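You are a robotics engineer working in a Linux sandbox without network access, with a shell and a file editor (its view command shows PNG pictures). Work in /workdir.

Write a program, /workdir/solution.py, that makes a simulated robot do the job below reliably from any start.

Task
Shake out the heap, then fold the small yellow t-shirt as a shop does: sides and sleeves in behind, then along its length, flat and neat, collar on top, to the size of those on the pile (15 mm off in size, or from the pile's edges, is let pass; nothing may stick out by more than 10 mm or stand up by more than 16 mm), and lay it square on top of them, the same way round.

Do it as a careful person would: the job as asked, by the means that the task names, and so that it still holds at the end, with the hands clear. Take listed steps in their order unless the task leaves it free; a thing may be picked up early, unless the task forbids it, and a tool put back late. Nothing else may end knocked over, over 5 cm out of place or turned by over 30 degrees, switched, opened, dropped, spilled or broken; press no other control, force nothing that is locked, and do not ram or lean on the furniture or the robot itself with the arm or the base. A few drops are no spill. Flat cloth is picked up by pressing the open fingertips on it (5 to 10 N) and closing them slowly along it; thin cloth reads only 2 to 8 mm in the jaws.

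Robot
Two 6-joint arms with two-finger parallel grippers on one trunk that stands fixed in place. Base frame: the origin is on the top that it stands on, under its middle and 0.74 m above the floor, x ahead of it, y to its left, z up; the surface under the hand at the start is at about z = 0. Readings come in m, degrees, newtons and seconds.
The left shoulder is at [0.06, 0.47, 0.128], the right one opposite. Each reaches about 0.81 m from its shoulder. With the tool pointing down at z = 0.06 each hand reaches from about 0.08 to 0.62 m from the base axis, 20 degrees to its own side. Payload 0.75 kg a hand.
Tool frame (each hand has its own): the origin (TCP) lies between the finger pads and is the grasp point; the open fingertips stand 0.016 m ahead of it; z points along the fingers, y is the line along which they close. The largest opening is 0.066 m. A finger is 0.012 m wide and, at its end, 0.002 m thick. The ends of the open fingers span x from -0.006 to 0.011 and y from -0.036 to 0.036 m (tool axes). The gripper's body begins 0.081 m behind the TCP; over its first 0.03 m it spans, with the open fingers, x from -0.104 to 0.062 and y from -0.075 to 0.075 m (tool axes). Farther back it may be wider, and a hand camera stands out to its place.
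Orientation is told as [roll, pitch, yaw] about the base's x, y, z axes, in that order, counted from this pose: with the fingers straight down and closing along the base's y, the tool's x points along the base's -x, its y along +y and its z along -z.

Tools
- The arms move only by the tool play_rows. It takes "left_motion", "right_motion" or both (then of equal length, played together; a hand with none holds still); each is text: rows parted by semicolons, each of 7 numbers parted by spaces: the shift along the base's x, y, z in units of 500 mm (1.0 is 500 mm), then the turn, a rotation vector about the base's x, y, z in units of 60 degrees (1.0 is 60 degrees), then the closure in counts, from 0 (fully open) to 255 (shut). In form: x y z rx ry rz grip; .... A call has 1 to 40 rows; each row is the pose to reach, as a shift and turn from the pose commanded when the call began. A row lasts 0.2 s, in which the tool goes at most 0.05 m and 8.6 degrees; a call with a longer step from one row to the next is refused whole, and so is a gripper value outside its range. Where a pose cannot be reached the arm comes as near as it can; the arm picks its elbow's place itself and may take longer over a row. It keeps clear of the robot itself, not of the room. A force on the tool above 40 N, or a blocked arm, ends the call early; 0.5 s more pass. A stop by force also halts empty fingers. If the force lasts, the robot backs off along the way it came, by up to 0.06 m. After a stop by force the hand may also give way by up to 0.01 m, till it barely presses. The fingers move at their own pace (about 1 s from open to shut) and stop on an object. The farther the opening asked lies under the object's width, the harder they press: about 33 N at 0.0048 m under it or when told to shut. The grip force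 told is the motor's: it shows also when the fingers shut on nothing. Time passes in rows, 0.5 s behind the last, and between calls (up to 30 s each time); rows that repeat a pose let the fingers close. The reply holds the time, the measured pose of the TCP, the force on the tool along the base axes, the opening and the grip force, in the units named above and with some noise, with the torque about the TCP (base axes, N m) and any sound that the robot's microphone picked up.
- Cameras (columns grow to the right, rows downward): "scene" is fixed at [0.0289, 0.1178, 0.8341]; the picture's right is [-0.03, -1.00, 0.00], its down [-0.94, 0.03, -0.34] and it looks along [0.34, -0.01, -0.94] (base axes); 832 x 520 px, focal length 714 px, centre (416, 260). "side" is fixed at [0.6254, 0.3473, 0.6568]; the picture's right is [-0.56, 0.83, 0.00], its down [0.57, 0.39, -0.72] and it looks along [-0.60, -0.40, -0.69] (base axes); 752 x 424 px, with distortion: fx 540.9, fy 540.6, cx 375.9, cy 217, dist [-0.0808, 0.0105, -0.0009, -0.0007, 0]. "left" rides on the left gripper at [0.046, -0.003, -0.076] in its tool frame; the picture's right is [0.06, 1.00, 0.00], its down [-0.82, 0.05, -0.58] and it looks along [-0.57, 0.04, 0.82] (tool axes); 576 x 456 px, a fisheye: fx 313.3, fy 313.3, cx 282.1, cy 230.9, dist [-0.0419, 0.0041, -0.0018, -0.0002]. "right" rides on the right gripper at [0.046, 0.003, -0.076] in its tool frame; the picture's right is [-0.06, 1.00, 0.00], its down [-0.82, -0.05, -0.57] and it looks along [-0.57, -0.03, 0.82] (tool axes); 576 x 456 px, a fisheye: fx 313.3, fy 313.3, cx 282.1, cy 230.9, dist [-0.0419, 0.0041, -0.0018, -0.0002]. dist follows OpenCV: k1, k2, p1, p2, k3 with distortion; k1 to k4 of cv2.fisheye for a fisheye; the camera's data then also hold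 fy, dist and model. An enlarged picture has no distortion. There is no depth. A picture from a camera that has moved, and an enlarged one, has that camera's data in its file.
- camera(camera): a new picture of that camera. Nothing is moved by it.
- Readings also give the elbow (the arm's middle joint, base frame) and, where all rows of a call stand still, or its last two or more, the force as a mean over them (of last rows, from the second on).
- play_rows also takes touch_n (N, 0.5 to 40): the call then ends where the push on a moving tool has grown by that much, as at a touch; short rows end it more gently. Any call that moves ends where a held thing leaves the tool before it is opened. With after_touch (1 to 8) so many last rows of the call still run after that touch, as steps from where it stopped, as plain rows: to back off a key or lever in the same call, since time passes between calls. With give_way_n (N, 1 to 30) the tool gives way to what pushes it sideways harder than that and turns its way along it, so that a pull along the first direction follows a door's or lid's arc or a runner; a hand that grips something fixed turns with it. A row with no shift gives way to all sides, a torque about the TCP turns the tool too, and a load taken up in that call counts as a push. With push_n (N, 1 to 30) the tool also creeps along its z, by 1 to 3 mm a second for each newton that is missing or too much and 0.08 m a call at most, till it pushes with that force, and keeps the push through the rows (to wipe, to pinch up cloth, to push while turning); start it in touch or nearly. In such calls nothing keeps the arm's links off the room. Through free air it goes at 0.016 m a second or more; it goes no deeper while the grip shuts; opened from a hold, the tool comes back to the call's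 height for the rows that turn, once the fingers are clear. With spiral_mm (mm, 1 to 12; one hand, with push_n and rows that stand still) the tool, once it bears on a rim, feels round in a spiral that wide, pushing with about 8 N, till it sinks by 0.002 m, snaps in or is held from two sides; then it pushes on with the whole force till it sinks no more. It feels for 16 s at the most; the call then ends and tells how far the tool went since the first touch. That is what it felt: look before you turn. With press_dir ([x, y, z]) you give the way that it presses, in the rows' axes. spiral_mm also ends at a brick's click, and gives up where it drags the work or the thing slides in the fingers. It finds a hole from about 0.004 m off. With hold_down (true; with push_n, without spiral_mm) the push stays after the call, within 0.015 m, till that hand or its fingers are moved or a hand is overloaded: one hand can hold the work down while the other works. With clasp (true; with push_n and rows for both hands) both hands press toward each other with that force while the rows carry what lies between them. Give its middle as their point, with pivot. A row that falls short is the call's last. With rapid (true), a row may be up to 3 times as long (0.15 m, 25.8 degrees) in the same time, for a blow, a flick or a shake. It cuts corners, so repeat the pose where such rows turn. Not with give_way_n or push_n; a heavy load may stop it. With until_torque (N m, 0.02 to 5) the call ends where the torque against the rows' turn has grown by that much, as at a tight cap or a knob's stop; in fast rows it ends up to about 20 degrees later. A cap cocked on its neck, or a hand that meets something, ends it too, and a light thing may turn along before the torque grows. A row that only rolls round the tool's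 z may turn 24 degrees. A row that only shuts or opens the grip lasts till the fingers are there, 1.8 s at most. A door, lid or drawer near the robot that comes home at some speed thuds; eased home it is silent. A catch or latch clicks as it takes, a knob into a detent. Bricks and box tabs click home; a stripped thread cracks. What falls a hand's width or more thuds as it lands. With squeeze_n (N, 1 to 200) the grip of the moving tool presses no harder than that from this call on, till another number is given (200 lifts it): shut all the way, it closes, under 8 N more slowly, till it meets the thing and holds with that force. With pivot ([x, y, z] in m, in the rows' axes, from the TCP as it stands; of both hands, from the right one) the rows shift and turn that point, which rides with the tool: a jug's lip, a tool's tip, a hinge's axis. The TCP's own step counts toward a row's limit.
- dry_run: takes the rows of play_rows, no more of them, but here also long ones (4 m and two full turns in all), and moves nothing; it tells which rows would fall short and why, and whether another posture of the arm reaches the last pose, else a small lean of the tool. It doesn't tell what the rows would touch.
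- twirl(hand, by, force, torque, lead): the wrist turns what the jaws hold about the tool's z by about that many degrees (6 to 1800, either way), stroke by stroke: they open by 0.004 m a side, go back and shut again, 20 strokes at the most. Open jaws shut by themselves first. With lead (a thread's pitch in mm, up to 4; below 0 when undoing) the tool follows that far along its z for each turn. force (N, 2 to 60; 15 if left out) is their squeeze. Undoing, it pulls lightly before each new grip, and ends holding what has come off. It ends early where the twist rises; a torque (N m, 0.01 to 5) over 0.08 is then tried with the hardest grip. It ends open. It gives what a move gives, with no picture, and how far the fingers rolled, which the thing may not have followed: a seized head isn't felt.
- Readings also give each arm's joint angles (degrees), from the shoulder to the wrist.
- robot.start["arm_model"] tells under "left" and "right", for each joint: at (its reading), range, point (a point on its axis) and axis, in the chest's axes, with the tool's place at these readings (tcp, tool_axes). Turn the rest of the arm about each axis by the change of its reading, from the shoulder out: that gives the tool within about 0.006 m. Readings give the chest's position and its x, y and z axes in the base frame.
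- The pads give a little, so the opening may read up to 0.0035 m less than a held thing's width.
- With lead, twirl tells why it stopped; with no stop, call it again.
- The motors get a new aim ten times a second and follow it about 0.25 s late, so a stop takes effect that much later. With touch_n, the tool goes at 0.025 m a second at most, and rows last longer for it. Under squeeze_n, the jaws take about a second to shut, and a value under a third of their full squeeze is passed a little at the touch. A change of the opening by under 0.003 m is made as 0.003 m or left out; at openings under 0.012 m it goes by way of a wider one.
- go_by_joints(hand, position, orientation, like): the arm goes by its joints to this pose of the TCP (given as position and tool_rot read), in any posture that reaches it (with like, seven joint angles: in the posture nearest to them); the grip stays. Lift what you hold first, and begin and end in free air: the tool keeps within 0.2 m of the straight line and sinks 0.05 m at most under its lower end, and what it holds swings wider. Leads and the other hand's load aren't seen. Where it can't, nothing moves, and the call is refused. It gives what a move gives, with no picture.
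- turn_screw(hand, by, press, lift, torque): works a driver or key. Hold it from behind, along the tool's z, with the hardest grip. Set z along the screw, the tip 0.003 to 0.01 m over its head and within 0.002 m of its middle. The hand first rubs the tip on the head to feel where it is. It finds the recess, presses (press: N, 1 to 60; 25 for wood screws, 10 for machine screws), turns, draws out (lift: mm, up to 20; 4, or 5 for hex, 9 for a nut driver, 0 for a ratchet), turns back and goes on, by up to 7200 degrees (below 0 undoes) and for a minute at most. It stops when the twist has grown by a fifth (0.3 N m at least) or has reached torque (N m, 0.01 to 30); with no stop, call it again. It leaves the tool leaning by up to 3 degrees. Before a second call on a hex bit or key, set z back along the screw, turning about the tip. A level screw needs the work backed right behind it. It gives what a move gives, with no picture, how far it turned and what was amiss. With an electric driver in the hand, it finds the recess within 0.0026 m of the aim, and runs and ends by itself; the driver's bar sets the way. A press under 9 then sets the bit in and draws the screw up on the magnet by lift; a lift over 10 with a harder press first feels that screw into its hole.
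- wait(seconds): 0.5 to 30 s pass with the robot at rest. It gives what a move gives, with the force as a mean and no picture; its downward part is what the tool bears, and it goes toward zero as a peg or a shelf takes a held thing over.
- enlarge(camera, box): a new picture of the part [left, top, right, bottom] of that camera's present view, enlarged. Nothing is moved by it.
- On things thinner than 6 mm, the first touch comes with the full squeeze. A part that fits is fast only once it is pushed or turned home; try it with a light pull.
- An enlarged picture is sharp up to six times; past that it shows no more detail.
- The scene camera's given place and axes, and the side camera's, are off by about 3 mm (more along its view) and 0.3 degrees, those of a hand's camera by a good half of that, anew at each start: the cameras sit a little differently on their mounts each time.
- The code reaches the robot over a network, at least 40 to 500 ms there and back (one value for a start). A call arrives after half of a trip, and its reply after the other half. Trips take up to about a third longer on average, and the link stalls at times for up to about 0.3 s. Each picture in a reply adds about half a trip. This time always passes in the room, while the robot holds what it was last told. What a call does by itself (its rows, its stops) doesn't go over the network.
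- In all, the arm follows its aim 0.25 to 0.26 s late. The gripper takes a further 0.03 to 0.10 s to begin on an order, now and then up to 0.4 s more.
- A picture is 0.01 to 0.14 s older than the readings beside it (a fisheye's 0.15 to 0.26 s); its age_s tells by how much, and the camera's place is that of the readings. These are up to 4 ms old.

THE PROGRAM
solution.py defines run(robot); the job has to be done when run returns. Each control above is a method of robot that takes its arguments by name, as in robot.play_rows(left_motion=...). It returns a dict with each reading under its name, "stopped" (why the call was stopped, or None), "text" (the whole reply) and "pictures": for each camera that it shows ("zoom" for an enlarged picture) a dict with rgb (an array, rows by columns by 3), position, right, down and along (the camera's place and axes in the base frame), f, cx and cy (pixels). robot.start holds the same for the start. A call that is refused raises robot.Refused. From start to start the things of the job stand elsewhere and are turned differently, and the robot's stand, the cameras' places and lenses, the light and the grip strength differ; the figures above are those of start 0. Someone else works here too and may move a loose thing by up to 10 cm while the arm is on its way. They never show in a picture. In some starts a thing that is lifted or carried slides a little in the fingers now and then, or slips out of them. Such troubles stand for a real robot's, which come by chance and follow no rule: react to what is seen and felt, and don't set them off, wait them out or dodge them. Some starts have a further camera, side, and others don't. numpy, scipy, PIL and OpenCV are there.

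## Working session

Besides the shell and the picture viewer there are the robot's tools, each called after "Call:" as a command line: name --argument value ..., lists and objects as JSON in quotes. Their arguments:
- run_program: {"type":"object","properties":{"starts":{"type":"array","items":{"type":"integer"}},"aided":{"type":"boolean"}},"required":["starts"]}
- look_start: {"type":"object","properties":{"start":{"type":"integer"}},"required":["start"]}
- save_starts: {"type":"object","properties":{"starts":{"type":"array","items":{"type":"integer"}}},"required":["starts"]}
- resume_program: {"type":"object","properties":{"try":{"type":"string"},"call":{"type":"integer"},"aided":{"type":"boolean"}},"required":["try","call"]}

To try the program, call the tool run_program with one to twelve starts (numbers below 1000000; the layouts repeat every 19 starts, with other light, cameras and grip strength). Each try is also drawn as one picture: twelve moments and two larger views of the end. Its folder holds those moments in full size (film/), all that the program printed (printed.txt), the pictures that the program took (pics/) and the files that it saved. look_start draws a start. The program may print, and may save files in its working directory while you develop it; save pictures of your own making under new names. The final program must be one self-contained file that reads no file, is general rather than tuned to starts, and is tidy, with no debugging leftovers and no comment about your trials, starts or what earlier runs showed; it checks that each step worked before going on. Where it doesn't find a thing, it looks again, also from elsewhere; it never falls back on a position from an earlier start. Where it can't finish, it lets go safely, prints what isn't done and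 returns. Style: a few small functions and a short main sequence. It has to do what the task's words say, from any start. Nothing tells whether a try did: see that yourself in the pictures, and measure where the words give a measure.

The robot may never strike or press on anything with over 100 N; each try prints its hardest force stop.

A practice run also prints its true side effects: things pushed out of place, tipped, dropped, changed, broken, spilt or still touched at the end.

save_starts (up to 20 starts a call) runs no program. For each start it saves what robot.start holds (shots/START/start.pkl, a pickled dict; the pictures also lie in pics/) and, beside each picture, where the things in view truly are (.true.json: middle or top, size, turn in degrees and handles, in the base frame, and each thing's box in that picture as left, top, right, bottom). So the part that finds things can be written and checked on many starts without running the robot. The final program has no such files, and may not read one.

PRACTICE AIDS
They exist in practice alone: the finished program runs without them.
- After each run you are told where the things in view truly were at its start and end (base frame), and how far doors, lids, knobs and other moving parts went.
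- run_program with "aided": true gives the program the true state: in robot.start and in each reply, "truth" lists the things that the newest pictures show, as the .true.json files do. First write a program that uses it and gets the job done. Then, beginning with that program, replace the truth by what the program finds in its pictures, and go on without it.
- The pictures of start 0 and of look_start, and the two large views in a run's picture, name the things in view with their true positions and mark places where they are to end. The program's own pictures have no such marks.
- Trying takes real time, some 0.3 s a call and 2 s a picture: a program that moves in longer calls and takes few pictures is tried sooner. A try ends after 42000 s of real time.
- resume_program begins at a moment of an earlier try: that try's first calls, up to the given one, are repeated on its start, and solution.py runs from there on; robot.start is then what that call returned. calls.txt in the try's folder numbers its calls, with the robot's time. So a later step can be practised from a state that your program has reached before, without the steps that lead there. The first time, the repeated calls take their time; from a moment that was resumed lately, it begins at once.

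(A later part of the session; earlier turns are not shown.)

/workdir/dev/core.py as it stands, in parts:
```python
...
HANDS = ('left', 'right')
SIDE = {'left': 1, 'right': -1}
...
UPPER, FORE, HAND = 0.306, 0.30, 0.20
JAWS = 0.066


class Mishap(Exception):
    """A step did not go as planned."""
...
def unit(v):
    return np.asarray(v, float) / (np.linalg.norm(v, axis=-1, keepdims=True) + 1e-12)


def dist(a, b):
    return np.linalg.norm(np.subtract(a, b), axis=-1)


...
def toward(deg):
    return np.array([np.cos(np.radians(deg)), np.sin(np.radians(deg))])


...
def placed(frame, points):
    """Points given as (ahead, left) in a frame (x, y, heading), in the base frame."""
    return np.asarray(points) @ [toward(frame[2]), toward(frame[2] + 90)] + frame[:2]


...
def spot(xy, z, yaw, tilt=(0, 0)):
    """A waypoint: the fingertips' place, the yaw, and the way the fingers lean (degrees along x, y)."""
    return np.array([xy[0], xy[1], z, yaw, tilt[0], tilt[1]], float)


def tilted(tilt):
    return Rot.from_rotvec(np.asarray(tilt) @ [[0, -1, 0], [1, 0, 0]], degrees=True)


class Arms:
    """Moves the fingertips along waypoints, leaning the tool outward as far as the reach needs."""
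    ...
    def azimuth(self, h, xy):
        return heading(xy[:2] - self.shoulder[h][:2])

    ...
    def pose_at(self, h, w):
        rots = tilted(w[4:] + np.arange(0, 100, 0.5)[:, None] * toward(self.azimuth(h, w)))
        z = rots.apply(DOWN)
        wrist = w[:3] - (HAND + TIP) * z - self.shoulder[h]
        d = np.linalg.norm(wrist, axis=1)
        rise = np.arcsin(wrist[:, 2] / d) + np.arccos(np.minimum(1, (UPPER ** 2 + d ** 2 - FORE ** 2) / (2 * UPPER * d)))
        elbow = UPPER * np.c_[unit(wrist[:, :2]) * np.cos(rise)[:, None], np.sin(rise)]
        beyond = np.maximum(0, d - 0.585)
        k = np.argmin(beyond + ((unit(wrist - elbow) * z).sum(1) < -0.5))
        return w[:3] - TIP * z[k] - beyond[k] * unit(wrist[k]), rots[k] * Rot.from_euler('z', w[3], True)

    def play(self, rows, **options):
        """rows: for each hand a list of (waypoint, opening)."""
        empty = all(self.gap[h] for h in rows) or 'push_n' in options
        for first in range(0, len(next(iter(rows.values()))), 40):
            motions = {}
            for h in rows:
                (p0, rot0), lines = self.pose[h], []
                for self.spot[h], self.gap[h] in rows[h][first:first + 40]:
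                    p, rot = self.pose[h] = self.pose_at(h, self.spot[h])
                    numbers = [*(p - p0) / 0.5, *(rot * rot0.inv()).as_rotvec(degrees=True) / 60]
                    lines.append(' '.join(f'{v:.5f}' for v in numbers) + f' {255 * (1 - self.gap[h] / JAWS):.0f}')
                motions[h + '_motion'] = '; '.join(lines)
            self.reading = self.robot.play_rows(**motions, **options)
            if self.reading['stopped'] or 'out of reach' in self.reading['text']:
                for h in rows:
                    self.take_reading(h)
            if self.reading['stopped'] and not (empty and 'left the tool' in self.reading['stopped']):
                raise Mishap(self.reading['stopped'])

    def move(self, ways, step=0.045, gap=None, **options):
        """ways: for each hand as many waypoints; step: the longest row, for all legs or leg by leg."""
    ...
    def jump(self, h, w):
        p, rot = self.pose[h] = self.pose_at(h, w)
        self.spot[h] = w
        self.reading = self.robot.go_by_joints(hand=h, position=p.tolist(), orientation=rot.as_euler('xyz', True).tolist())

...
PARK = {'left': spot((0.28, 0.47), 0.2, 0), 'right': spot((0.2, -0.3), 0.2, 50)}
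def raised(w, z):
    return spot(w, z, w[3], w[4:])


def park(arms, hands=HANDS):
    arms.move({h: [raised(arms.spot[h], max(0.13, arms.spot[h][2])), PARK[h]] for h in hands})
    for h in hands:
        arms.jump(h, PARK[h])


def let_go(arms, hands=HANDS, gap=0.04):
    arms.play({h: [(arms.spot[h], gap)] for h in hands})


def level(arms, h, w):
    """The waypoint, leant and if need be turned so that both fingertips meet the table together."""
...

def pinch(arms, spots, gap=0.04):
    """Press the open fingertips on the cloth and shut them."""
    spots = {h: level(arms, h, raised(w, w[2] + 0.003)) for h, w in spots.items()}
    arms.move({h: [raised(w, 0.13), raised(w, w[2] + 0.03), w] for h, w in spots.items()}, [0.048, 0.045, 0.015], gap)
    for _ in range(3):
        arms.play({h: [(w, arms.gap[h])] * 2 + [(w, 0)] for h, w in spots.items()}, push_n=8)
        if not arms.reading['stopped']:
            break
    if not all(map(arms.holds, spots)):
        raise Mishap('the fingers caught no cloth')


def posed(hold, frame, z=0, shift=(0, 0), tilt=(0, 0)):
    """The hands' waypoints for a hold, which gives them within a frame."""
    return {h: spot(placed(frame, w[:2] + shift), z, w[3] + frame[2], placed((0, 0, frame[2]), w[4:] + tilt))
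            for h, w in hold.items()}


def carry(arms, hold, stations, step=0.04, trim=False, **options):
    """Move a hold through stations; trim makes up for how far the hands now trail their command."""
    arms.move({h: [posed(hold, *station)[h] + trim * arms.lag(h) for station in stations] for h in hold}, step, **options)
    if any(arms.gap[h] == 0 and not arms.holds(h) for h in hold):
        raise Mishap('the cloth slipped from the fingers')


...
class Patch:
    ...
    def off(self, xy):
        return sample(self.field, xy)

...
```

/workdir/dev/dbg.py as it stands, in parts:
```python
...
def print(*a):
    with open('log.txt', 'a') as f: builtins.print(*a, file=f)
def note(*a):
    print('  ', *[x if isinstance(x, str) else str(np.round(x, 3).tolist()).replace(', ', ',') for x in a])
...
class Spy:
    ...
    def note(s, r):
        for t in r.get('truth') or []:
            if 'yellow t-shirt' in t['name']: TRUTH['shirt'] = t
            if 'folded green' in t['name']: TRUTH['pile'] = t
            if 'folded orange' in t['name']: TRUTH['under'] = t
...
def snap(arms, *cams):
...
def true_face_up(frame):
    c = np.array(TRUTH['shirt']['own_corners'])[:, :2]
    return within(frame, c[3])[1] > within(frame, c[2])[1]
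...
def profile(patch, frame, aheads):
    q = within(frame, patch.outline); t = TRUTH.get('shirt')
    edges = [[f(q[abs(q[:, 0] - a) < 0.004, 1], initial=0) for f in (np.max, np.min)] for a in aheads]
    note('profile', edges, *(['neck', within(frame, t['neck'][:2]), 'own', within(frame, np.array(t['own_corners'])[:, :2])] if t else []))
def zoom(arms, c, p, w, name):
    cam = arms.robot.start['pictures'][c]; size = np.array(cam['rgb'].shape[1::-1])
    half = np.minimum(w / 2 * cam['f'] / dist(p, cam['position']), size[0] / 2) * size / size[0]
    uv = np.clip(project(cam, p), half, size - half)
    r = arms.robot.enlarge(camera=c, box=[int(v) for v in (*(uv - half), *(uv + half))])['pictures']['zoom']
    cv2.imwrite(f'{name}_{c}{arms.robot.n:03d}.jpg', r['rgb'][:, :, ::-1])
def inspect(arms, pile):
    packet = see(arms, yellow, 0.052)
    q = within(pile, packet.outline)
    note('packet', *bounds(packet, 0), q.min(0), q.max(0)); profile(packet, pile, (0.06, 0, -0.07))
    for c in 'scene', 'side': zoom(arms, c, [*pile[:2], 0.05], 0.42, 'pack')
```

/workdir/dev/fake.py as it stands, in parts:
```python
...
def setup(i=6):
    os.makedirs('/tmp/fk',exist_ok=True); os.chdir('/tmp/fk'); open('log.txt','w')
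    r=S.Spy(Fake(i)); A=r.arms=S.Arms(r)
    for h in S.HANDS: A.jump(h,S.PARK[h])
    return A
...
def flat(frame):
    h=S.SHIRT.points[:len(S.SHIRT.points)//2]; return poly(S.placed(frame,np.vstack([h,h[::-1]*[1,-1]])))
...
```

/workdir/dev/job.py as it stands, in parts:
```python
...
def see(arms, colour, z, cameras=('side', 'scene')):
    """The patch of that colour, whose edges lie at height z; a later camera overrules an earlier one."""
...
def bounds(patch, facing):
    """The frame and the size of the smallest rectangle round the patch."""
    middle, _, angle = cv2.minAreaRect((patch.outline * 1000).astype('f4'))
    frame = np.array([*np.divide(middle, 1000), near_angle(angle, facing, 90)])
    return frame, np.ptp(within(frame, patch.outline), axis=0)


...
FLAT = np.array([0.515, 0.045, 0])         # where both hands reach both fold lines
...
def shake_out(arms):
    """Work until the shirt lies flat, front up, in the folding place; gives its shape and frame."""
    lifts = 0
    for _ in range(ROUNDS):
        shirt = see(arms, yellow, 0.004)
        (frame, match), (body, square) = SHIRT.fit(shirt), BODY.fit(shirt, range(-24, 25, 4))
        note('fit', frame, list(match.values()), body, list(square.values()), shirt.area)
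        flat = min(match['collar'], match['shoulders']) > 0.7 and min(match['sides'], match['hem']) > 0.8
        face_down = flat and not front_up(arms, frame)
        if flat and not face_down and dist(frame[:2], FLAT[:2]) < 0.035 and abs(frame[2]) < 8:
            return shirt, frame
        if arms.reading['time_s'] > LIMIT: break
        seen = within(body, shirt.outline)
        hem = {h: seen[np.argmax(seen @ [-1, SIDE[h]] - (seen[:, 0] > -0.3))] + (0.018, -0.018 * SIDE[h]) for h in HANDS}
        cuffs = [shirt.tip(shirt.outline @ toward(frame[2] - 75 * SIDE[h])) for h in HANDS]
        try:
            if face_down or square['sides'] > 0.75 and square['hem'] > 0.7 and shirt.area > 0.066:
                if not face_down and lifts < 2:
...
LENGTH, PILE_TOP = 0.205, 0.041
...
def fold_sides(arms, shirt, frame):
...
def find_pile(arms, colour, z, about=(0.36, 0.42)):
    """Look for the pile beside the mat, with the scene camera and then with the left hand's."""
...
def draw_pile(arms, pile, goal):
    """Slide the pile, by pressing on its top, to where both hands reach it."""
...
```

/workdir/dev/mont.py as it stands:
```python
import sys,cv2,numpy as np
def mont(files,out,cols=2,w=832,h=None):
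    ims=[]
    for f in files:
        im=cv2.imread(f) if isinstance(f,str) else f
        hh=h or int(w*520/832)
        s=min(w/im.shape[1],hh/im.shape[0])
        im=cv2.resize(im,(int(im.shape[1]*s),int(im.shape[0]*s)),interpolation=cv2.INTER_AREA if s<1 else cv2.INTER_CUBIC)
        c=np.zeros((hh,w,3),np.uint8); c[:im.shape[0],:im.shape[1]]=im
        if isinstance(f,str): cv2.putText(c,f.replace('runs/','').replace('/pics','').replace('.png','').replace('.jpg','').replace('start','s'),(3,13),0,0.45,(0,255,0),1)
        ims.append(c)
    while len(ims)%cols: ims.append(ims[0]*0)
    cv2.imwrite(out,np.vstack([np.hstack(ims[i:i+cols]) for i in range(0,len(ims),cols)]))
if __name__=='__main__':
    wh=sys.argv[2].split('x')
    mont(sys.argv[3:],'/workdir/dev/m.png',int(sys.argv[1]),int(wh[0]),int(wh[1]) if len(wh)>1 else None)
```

View /workdir/dev/m.png

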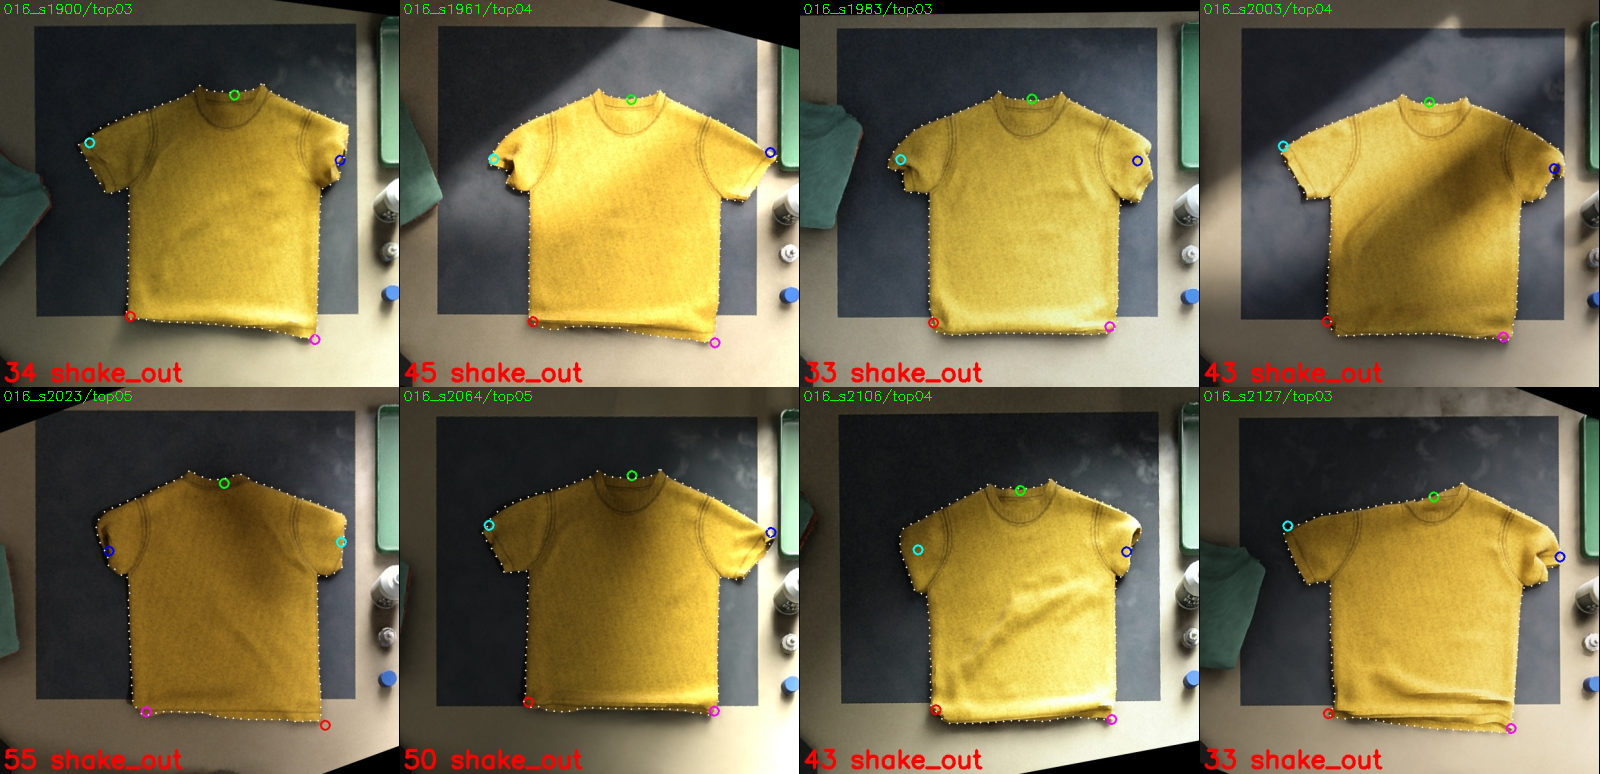

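```bash
cd /workdir; ls runs/016_start2127/*.jpg | xargs -n1 basename | tr '\n' ' '; for s in 2127 2084; do sed -n '/ strip /,$p' runs/016_start$s/log.txt | grep -v -E 'park|top[0-9]' | sed 's/truth.*neck/neck/' | cut -c1-200; echo; done; python3 dev/mont.py 4 400x300 $(ls -tr runs/016_start2127/{snap,strip,pack}*.jpg | sort -t/ -k3 | awk '{n=$0; sub(/.*[a-z_]/,"",n); m=$0; sub(/\.jpg/,"",m); print substr(m,length(m)-2), $0}' | sort | cut -d' ' -f2)
```

```text
face_scene044.jpg pack0_side098.jpg pack_scene123.jpg pack_scene131.jpg pack_side124.jpg pack_side132.jpg snap049.jpg snap050.jpg snap061.jpg snap062.jpg snap083.jpg snap085.jpg snap087.jpg snap089.jpg snap112.jpg snap114.jpg strip0_side071.jpg strip1_side078.jpg top00.jpg top01.jpg top02.jpg top03.jpg top04.jpg top05.jpg top06.jpg top07.jpg top08.jpg top09.jpg top10.jpg top11.jpg top12.jpg top13.jpg    strip [0.323,0.008,0.464] [0.382,0.167]
   profile [[0.084,-0.084],[0.079,-0.077],[0.083,-0.079],[0.078,-0.084],[0.074,-0.079]] neck [0.181,-0.017] own [[-0.179,0.026],[-0.182,-0.008],[0.12,0.021],[0.117,-0.02]]
   neck [0.504,-0.007,0.006] open 0.5 top 0.041
   strip0 [0.323,0.008,0.466] [0.382,0.167]
   profile [[0.082,-0.081],[0.079,-0.078],[0.081,-0.082],[0.076,-0.081]] neck [0.181,-0.017] own [[-0.179,0.026],[-0.182,-0.008],[0.12,0.021],[0.117,-0.02]]
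#72 189.4s/2595 pat | l [188,67,47] e[-1,6,-15] F[0,0,-5] w42.5 | r [189,-52,47] e[-2,-6,-16] F[1,1,-5] w43.3
   neck [0.505,-0.007,0.003] open 0.51 top 0.036
   strip1 [0.322,0.009,0.591] [0.379,0.176]
   profile [[0.087,-0.085],[0.082,-0.082],[0.086,-0.084],[0.08,-0.082]] neck [0.183,-0.018] own [[-0.176,0.028],[-0.179,-0.007],[0.118,0.021],[0.119,-0.019]]
#79 201.8s/2612 fold_length/pinch | l [461,65,3] e[0,-2,5] F[1,0,10] w39.6 | r [462,-43,3] e[-1,2,6] F[-2,0,12] w40.3
#80 208.1s/2693 fold_length/pinch | l [461,65,3] e[1,-4,5] F[2,-2,12] w4.1 | r [462,-43,3] e[0,2,7] F[0,-2,11] w8.1
#81 211.9s/2742 fold_length | l [510,56,390] e[5,-5,-25] F[9,-7,4] w3.7 | r [510,-56,390] e[5,4,-26] F[8,5,2] w6.7
#84 217.6s/2811 fold_length | l [160,56,60] e[-1,-1,-7] F[1,-4,2] w3.7 | r [160,-56,60] e[-2,-2,-5] F[2,4,0] w6.3
#86 220.8s/2856 fold_length | l [310,56,170] e[-4,1,-9] F[-5,5,-2] w3.7 | r [310,-56,170] e[-4,-3,-8] F[-4,-4,-1] w6.3
#88 224.4s/2915 fold_length | l [435,56,35] e[-4,-2,-5] F[2,-1,2] w3.7 | r [435,-56,35] e[-4,1,-4] F[1,1,3] w6.3
#90 226.5s/2954 fold_length/let_go | l [435,56,35] e[-2,0,-7] F[1,-1,3] w39.6 | r [435,-56,35] e[-3,0,-5] F[0,0,3] w40.3
#91 228.1s/2974 fold_length | l [440,56,90] e[-5,3,-25] F[0,0,-5] w39.6 | r [440,-56,90] e[-5,-4,-25] F[1,1,-4] w40.3
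#92 229.8s/2975 fold_length | l [420,120,140] e[-2,1,-10] F[-7,8,-2] w39.6 | r [420,-120,140] e[-1,-2,-8] F[-8,-7,-3] w40.3
   neck [0.472,-0.017,0.002] open 0.3 top 0.055
   pack0 [0.371,0.014,-2.153] [0.207,0.196]
   profile [[0.077,-0.098],[0.08,-0.091],[0.08,-0.095],[0.094,-0.098]] neck [0.102,-0.028] own [[0.02,0.079],[0.058,-0.071],[-0.005,-0.074],[0.009,-0.018]]
#99 241.2s/2984 find_pile | l [130,170,200] e[0,5,-6] F[-1,5,-2] w65.5
   truepile [0.339,0.39,-15.0] under [0.003,0.004]
   pile scene [0.333,0.386,-13.672] [1.0,1.0,1.0] 0.03
#102 246.0s/2988 draw_pile | l [333,386,44] e[-1,0,0] F[2,0,3] w65.5
#103 247.7s/2990 draw_pile | l [333,386,44] e[0,1,-8] F[1,0,6] w65.5
#104 250.8s/2995 draw_pile | l [300,200,44] e[2,6,-10] F[-3,8,8] w65.1
   truepile [0.307,0.214,-2.0] under [0.006,0.005]
   drawn [0.304,0.209,-2.736] [1.0,1.0,1.0]
#109 260.7s/3026 lay_on_pile/pinch | l [415,63,3] e[1,-1,6] F[1,2,13] w43.7 | r [411,-37,3] e[1,5,14] F[-4,-5,17] w44.4
#110 263.6s/3117 lay_on_pile/pinch | l [415,63,3] e[1,-1,5] F[-5,5,10] w5.6 | r [411,-37,3] e[1,3,14] F[2,3,12] w8.9
#111 267.4s/3223 lay_on_pile | l [186,265,211] e[2,0,-3] F[3,-4,2] w5.2 | r [181,165,211] e[-1,-5,-8] F[-4,-10,-4] w8.5
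#113 271.2s/3319 lay_on_pile | l [326,258,61] e[-1,1,0] F[1,0,5] w5.2 | r [321,158,61] e[-3,-5,-2] F[0,1,2] w8.5
#115 273.3s/3374 lay_on_pile/let_go | l [326,258,61] e[-1,1,-1] F[2,0,3] w44.0 | r [321,158,61] e[0,-5,-2] F[1,1,3] w44.4
#116 275.0s/3404 lay_on_pile | l [326,258,131] e[-4,1,-11] F[0,1,-4] w44.4 | r [321,158,131] e[-1,-6,-30] F[1,3,-4] w44.4
#117 277.1s/3409 lay_on_pile | l [329,328,181] e[-2,0,-6] F[-4,2,-4] w44.4 | r [317,88,181] e[2,-3,-22] F[3,6,-3] w44.4
   neck [0.346,0.182,0.045] open 0.28 top 0.093
   truepile [0.307,0.214,-2.0] under [0.006,0.005] BOX [[-0.106,0.077],[-0.108,-0.107],[0.06,-0.095],[0.038,0.063]] top 0.093
   packet [0.263,0.204,1.264] [0.203,0.198] [-0.141,-0.11] [0.066,0.091]
   profile [[0.0,-0.092],[0.079,-0.088],[0.091,-0.105]] neck [0.044,-0.025] own [[-0.049,-0.024],[0.02,-0.072],[-0.034,-0.082],[-0.025,-0.007]]
#125 294.8s/3490  | l [254,211,107] e[-2,4,-10] F[0,1,-4] w50.3
#126 298.5s/3540  | l [331,148,107] e[-2,4,-17] F[1,-1,-3] w50.3
   neck [0.348,0.183,0.045] open 0.29 top 0.082
   truepile [0.307,0.214,-2.0] under [0.006,0.005] BOX [[-0.101,0.083],[-0.115,-0.107],[0.061,-0.1],[0.043,0.06]] top 0.082
   packet [0.266,0.206,0.37] [0.212,0.199] [-0.143,-0.108] [0.072,0.094]
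   profile [[0.0,-0.097],[0.085,-0.089],[0.092,-0.102]] neck [0.046,-0.024] own [[-0.049,-0.023],[0.018,-0.071],[-0.038,-0.082],[-0.024,-0.008]]

   strip [0.332,0.013,0.686] [0.394,0.18]
   profile [[0.089,-0.09],[0.073,-0.089],[0.081,-0.089],[0.069,-0.087],[0.058,-0.081]] neck [0.172,-0.009] own [[-0.188,-0.003],[-0.18,0.021],[0.104,-0.011],[0.093,0.019]]
   neck [0.504,0.006,0.002] open 0.49 top 0.028
   strip0 [0.332,0.013,0.686] [0.394,0.18]
   profile [[0.089,-0.09],[0.077,-0.09],[0.076,-0.09],[0.061,-0.083]] neck [0.172,-0.009] own [[-0.188,-0.003],[-0.18,0.021],[0.104,-0.011],[0.093,0.019]]
#93 226.6s/2996 fold_length/pinch | l [479,69,3] e[2,1,4] F[1,0,8] w39.8 | r [480,-39,3] e[0,3,9] F[-1,-2,13] w40.0
#94 232.8s/3123 fold_length/pinch | l [479,69,3] e[-1,-4,3] F[-1,1,12] w3.8 | r [480,-39,3] e[-3,5,8] F[2,2,12] w2.9
#95 236.5s/3184 fold_length | l [510,56,390] e[7,-4,-25] F[11,-8,6] w3.5 | r [510,-56,390] e[5,3,-22] F[1,0,-2] w2.7
#98 241.7s/3255 fold_length | l [160,56,60] e[1,0,-8] F[2,-6,-1] w3.5 | r [160,-56,60] e[-1,-4,-3] F[2,4,1] w2.7
#100 244.7s/3297 fold_length | l [310,56,170] e[-1,2,-11] F[-5,5,-2] w3.4 | r [310,-56,170] e[-4,-5,-5] F[-4,-4,-2] w2.7
#102 247.9s/3350 fold_length | l [435,56,35] e[-2,0,-6] F[1,-2,3] w3.5 | r [435,-56,35] e[-4,-2,-1] F[2,1,2] w2.7
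#104 249.6s/3375 fold_length/let_go | l [435,56,35] e[-2,0,-7] F[-1,2,1] w40.5 | r [435,-56,35] e[-3,-2,-2] F[1,1,3] w39.8
#105 250.9s/3392 fold_length | l [440,56,90] e[-4,4,-27] F[0,0,-4] w40.5 | r [440,-56,90] e[-5,-4,-20] F[0,0,-4] w39.8
#106 252.5s/3393 fold_length | l [420,120,140] e[-1,2,-12] F[-7,9,-2] w40.5 | r [420,-120,140] e[-1,-5,-4] F[-7,-7,-3] w39.8
   neck [0.447,-0.01,0.015] open 0.36 top 0.045
   pack0 [0.389,-0.001,3.96] [0.188,0.288]
   profile [[0.126,-0.1],[0.121,-0.108],[0.141,-0.129],[0.119,-0.143]] neck [0.057,-0.013] own [[0.067,-0.094],[0.058,0.12],[-0.03,0.142],[-0.092,-0.131]]
#113 262.3s/3401 find_pile | l [130,170,200] e[0,2,-6] F[-1,5,-3] w65.9
   truepile [0.416,0.441,-32.0] under [-0.002,0.005]
   pile scene [0.419,0.441,-31.897] [1.0,1.0,1.0] 0.031
#116 267.0s/3415 lay_on_pile/pinch | l [421,2,3] e[0,1,4] F[0,-1,9] w44.0
#117 273.1s/3511 lay_on_pile/pinch | l [421,2,3] e[-5,-3,3] F[0,1,10] w6.7
#118 278.2s/3568 lay_on_pile | l [317,504,211] e[0,-1,-6] F[2,0,0] w2.2
#120 281.7s/3608 lay_on_pile | l [428,436,61] e[-3,1,-2] F[1,0,3] w2.2
#122 283.6s/3637 lay_on_pile/let_go | l [428,436,61] e[-3,0,-3] F[1,0,2] w43.5
#123 285.1s/3654 lay_on_pile | l [428,436,131] e[-6,2,-15] F[0,-1,-4] w43.5
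#126 293.0s/3664  | l [130,170,200] e[1,5,-6] F[-1,6,-3] w43.5
   neck [0.389,0.465,0.077] open 0.34 top 0.103
   truepile [0.416,0.441,-32.0] under [-0.002,0.005] BOX [[-0.157,-0.179],[0.078,-0.127],[0.008,0.052],[-0.193,-0.086]] top 0.103
   packet [0.353,0.386,-38.333] [0.207,0.32] [-0.144,-0.232] [0.072,0.082]
   profile [[0.0,-0.14],[0.065,-0.175],[0.079,-0.198]] neck [-0.038,0.005] own [[-0.138,-0.185],[0.074,-0.119],[-0.032,0.014],[-0.18,-0.083]]
#131 303.5s/3714  | l [349,414,67] e[-1,1,0] F[2,0,3] w49.6
#132 306.5s/3739  | l [413,374,107] e[-3,1,-13] F[1,0,-4] w49.6
#135 314.3s/3743  | l [130,170,200] e[1,6,-6] F[-2,6,-3] w49.6
   neck [0.384,0.462,0.074] open 0.36 top 0.086
   truepile [0.416,0.441,-32.0] under [-0.002,0.005] BOX [[-0.158,-0.18],[0.078,-0.123],[-0.004,0.06],[-0.196,-0.091]] top 0.086
   packet [0.324,0.413,-15.191] [0.234,0.27] [-0.144,-0.232] [0.072,0.069]
   profile [[0.0,-0.138],[0.061,-0.174],[0.064,-0.198]] neck [-0.041,-0.001] own [[-0.138,-0.186],[0.074,-0.115],[-0.033,0.014],[-0.183,-0.089]]
```

View /workdir/dev/m.png

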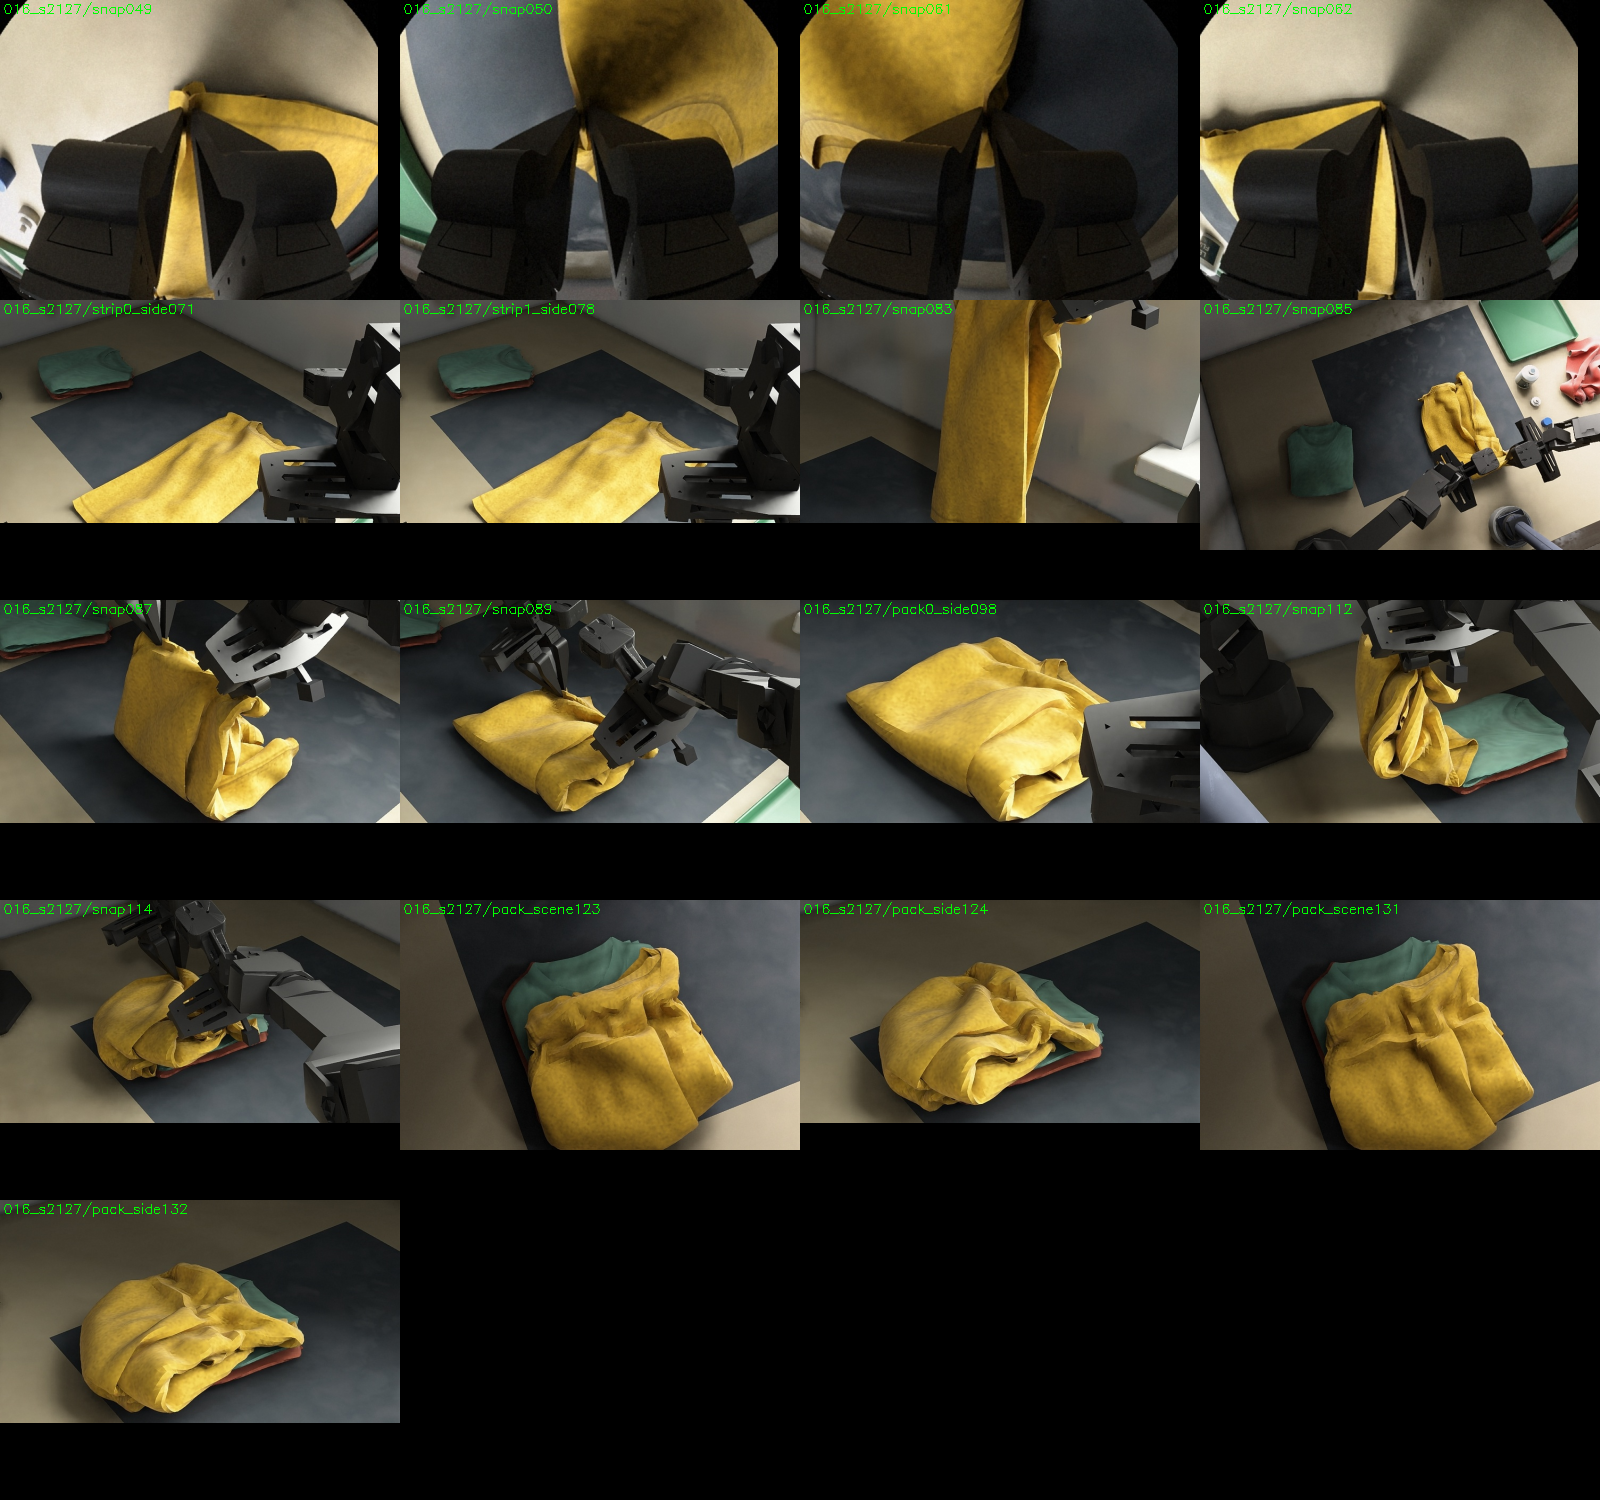

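```bash
cd /workdir
ls runs/016_start1920/pics | grep png | tr '\n' ' '; python3 dev/mont.py 3 533x400 $(ls runs/016_start1920/pics/*_side.png | sed -n 5p) $(ls runs/016_start1920/pics/*_scene.png | sed -n 5p) runs/016_start1920/top03.jpg;  cat runs/016_start1920/pics/000_side.json
```

```text
000_left.png 000_right.png 000_scene.png 000_side.png 003_side.png 004_scene.png 013_side.png 014_scene.png 029_side.png 030_scene.png 044_side.png 045_scene.png 054_side.png 055_scene.png 069_side.png 070_scene.png 083_side.png 084_scene.png 092_side.png 093_scene.png 106_side.png 107_scene.png {"position": [-0.3701, 0.4125, 0.9426], "right": [-0.466, -0.8848, 0.0], "down": [-0.6058, 0.3191, -0.7288], "along": [0.6448, -0.3396, -0.6847], "f": 540.9, "cx": 375.9, "cy": 217.0, "fy": 540.6, "dist": [-0.0808, 0.0105, -0.0009, -0.0007, 0], "model": "radial", "age_s": 0.047}
```

View /workdir/dev/m.png

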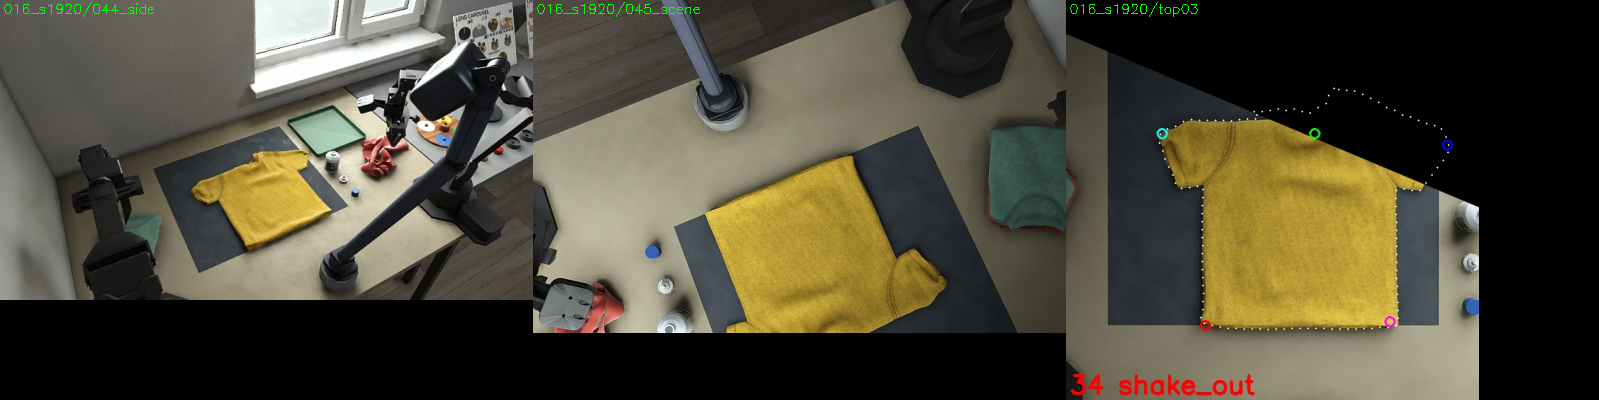

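```bash
cd /workdir; python3 - <<'E'
s=open('dev/core.py').read()
s=s.replace("""        rots = tilted(w[4:] + np.arange(0, 100, 0.5)[:, None] * toward(self.azimuth(h, w)))""","""        rots = tilted(w[4:] + LEANS[:, None] * toward(self.azimuth(h, w)))""")
s=s.replace("""        k = np.argmin(beyond + ((unit(wrist - elbow) * z).sum(1) < -0.5))""","""        cramped = ((unit(wrist - elbow) * z).sum(1) < -0.5) | (dist(wrist[:, :2], 0) < 0.19)
        k = np.argmin(beyond + cramped)""")
s=s.replace("JAWS = 0.066\n","JAWS = 0.066\nLEANS = np.array(sorted(np.arange(-40, 100, 0.5), key=abs))\n")
a=s.index("def pinch("); b=s.index("def posed(")
s=s[:a]+'''def pinch(arms, spots, gap=0.04):
    """Press the open fingertips on the cloth and shut them; fingers that catch too little try again, wider."""
    spots = {h: level(arms, h, raised(w, w[2] + 0.003)) for h, w in spots.items()}
    arms.move({h: [raised(w, 0.13), raised(w, w[2] + 0.03), w] for h, w in spots.items()}, [0.048, 0.045, 0.015], gap)
    for wider in 0.008, 0.016, 0.016:
        for _ in range(3):
            arms.play({h: [(w, arms.gap[h])] * 2 + [(w, 0)] for h, w in spots.items()}, push_n=8)
            if not arms.reading['stopped']:
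                break
        spots = {h: w for h, w in spots.items() if arms.reading[h + '_grip_width'] < 0.0012}
        if not spots:
            return
        arms.play({h: [(raised(w, w[2] + 0.045), opening) for opening in (0, 0, gap + wider)] for h, w in spots.items()})
        arms.move({h: [w] for h, w in spots.items()}, 0.015)
    raise Mishap('the fingers caught no cloth')


'''+s[b:]
s=s.replace("empty = all(self.gap[h] for h in rows) or 'push_n' in options","empty = not any(map(self.holds, rows)) or 'push_n' in options")
open('dev/core.py','w').write(s)
s=open('dev/job.py').read()
s=s.replace("flat = min(match['collar'], match['shoulders']) > 0.7 and min(match['sides'], match['hem']) > 0.8","flat = match['collar'] > 0.55 and match['shoulders'] > 0.7 and match['sides'] > 0.8 and match['hem'] > HEM_OK")
s=s.replace("dist(frame[:2], FLAT[:2]) < 0.035","dist(frame[:2], FLAT[:2]) < 0.045")
open('dev/job.py','w').write(s)
E
cat > dev/v4.py <<'E'

STARTS = [1900, 1983, 2003, 2043, 2064, 2106, 2127, 1941, 1961, 460, 521, 582]
V = STARTS.index(START) if START in STARTS else 0
ROUNDS, LIMIT, HEM_OK = 14, 150, 0.4
FOLD = (0.082, 0.076)
PAT, PEEL, GRIP = V % 2, V // 2 % 2, V // 4
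HEMYAW = (V + V // 2 + V // 4) % 2
def front_up(arms, frame):
    zoom(arms, 'scene', [*placed(frame, (-0.03, 0)), 0], 0.24, 'face')
    note('FACE', str(true_face_up(frame)), frame)
    return True

def pair(half, tilt=30):
    return {h: spot((0, SIDE[h] * half), 0, -90 * SIDE[h], (0, -tilt * SIDE[h])) for h in HANDS}

def lift_hem(arms, frame, corners, z):
    if HEMYAW:
        hold = {h: spot(corners[h] + (0.002, 0), 0, -90 * SIDE[h], (0, -8 * SIDE[h])) for h in HANDS}
        pinch(arms, posed(hold, frame), 0.036)
    else:
        pinch(arms, posed({h: spot(corners[h] - (0, 0.004 * SIDE[h]), 0, 0) for h in HANDS}, frame), 0.038)
        hold = {h: spot(corners[h] - (0, 0.016 * SIDE[h]), 0, 0) for h in HANDS}
    carry(arms, hold, [(FLAT, 0.16, (0.21, 0)), (FLAT, 0.27, (0.28, 0)), (FLAT, 0.32, (0.37, 0)), (FLAT, z, (0.36, 0))])
    if HEMYAW:
        carry(arms, hold, [(FLAT, 0.2, (0.195, 0)), (FLAT, 0.05, (0.065, 0), (15, 0)), (FLAT, 0.004, (0.024, 0), (15, 0))], [0.04, 0.04, 0.025])
        let_go(arms, gap=0.036)
        carry(arms, hold, [(FLAT, 0.016, (-0.012, 0), (5, 0))], 0.015)
    else:
        carry(arms, hold, [(FLAT, 0.2, (0.18, 0)), (FLAT, 0.05, (0.05, 0), (15, 0)), (FLAT, 0.004, (0, 0), (15, 0))], [0.04, 0.04, 0.025])
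        let_go(arms, gap=0.044)
        carry(arms, {h: spot(corners[h], 0, 0) for h in HANDS}, [(FLAT, 0.012, (-0.004, 0), (10, 0))], 0.01)
    park(arms)

def fold_side(arms, shirt, frame, goal, s):
    line = np.arange(-0.45, 0.03, 0.001)
    line = line[shirt.off(placed(frame, np.c_[line, 0 * line + s * FOLD[0]])) < 0]
    def hold(stretch):
        return {h: spot((a, s * b), 0, 0)
                for h, a, b in zip(HANDS[::s], (line[-1] - 0.024 + stretch, line[0] + 0.02 - stretch), FOLD)}
    def station(where, z, inward, tilt=0):
        return where, z, (0, -s * inward), (0, -s * tilt)
    pinch(arms, posed(hold(0), frame), 0.036)
    carry(arms, hold(0.004), [station(frame, 0.08, 0.055), station(goal, 0.16, 0.12)] + [station(goal, 0.176, 0.15)] * 2, 0.03)
    carry(arms, hold(0.004), [station(goal, 0.128, 0.122), station(goal, 0.05, 0.057, 15), station(goal, 0.016, 0.013, 28)], 0.02)
    let_go(arms, gap=0.02)
    carry(arms, hold(0.004), [station(goal, 0.06, -0.009, 25)], 0.018)
    park(arms)
    return see(arms, yellow, 0.008)

def pat(arms, hold, frame, aheads, z, gap):
    stations = [(frame, z + 0.11, (aheads[0], 0))] + [(frame, z + up, (a, 0)) for a in aheads for up in (0.055, 0.018, 0, 0, 0.055)]
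    carry(arms, hold, stations, 0.048, gap=gap)
    park(arms, hold)

def report(arms, name, z=0.008):
    P = see(arms, yellow, z); f, size = bounds(P, 0)
    note(name, f, size); profile(P, f, np.array([0.35, 0.15, -0.1, -0.35]) * size[0])
    return f, size

LENGTH = 0.197
def fold_onto(arms, strip, size, pile):
    u = [0.046, 0.037, 0.062][GRIP]
    def hold(half, left=42 if GRIP == 1 else 18, right=42):
        return {'left': spot((0, half), 0, -90, (0, -left)), 'right': spot((0, -half), 0, 90, (0, right))}
    def station(ahead, z, tilt=0):
        return pile, PILE_TOP + z, (ahead, 0), (tilt, 0)
    crease = np.array([*placed(strip, (size[0] / 2 - LENGTH, 0)), strip[2]])
    hang, taut = hold(0.022 if GRIP == 1 else u + 0.002), hold(u + 0.004, 26 if GRIP == 1 else 18)
    pinch(arms, posed(hold(u), crease), 0.042)
    carry(arms, hang, [(crease, 0.06, (0.04, 0)), (crease, 0.18, (0.155, 0)), (crease, 0.27, (0.15, 0))] if PEEL else [(crease, 0.06), (crease, 0.285)], 0.03)
    carry(arms, hang, [station(0.135, 0.25), station(0.112, 0.225)], 0.03)
    snap(arms, 'side')
    carry(arms, hang, [station(0.105, 0.185), station(0.058, 0.157)], 0.022, trim=True)
    carry(arms, taut, [station(-0.011, 0.1, 5)], 0.022, trim=True)
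    snap(arms, 'side')
    carry(arms, taut, [station(-0.056, 0.05, 12), station(-0.078, 0.022, 20)], 0.022, trim=True)
    let_go(arms, gap=0.024)
    carry(arms, taut, [station(-0.1, 0.07, 15)], 0.015, trim=True)
    carry(arms, hold(0.12, 0, 0), [station(-0.09, 0.14)])
    park(arms)

def main(arms):
    for h in HANDS:
        arms.jump(h, PARK[h])
    note('VARIANT pat peel grip hemyaw', [PAT, PEEL, GRIP, HEMYAW])
    shirt, frame = shake_out(arms)
    strip, size = fold_sides(arms, shirt, frame)
    if PAT:
        pat(arms, pair(size[1] / 2 - 0.018, 22), strip, (0.12, 0.035, -0.05, -0.135), 0.002, 0.043)
    home = find_pile(arms, green, 0.03)
    pile = draw_pile(arms, home, np.array([0.31, strip[1] + 0.18, 0]))
    fold_onto(arms, *report(arms, 'strip1'), pile)
    inspect(arms, pile)
    h = 'left'
    ways = [spot(placed(pile, (a, b)), PILE_TOP + 0.008 + up, pile[2] - 90) for a, b in [(-0.055, 0), (-0.052, 0.062), (0.025, 0.066), (0.025, -0.066), (-0.052, -0.062)] for up in (0.06, 0.02, 0, 0, 0.06)]
    arms.move({h: [raised(ways[0], 0.16)] + ways}, 0.048, 0.05)
    park(arms, [h])
    inspect(arms, pile)
    on = spot(pile, PILE_TOP + 0.012, -90)
    arms.move({h: [raised(on, 0.15), raised(on, 0.09), on]}, [0.048, 0.045, 0.012], JAWS)
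    arms.move({h: [on] * 4}, push_n=7)
    arms.move({h: [spot(home, on[2], on[3] + home[2] - pile[2])] * 2}, 0.02, push_n=7)
    arms.move({h: [raised(arms.spot[h], 0.2)] + [spot((0.13, 0.17), 0.2, -70)] * 2})
    note('home', home)
    inspect(arms, home)
def run(robot):
    robot = Spy(robot)
    arms = robot.arms = Arms(robot)
    try:
        main(arms)
    except Mishap as e:
        note('MISHAP', str(e))
E
cat dev/core.py dev/job.py dev/dbg.py dev/v4.py > solution.py
cat > dev/k2.py <<'E'
from fake import *
for v in (0,1,2):
    A=setup(2); S.PAT=S.PEEL=S.HEMYAW=v%2; S.GRIP=v
    f=np.array([.65,.06,2]); S.lift_hem(A,f,{'left':np.array((-.367,.127)),'right':np.array((-.367,-.127))},.38)
    g=np.array([.515,-.0,0])
    S.fold_side(A,flat(S.FLAT),S.FLAT,g,-1); S.fold_side(A,flat(g),g,g,1)
    st,sz=np.array([.32,.008,0]),np.array([.39,.167])
    S.shake_out=lambda a:(flat(S.FLAT),S.FLAT); S.fold_sides=lambda *a:(st,sz); S.find_pile=lambda *a:np.array([.3,.453,-32]); S.draw_pile=lambda a,b,c:c+[.005,.012,0]
    S.report=lambda a,n,z=0:(st,sz)
    S.main(A)
    print('MAIN',''.join(l for l in open('log.txt') if '!!' in l), A.reading['time_s'])
E
cd dev; python3 k2.py | cut -c1-230
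```

```text
MAIN  105.10000000000001
MAIN  119.7
MAIN  104.9
```

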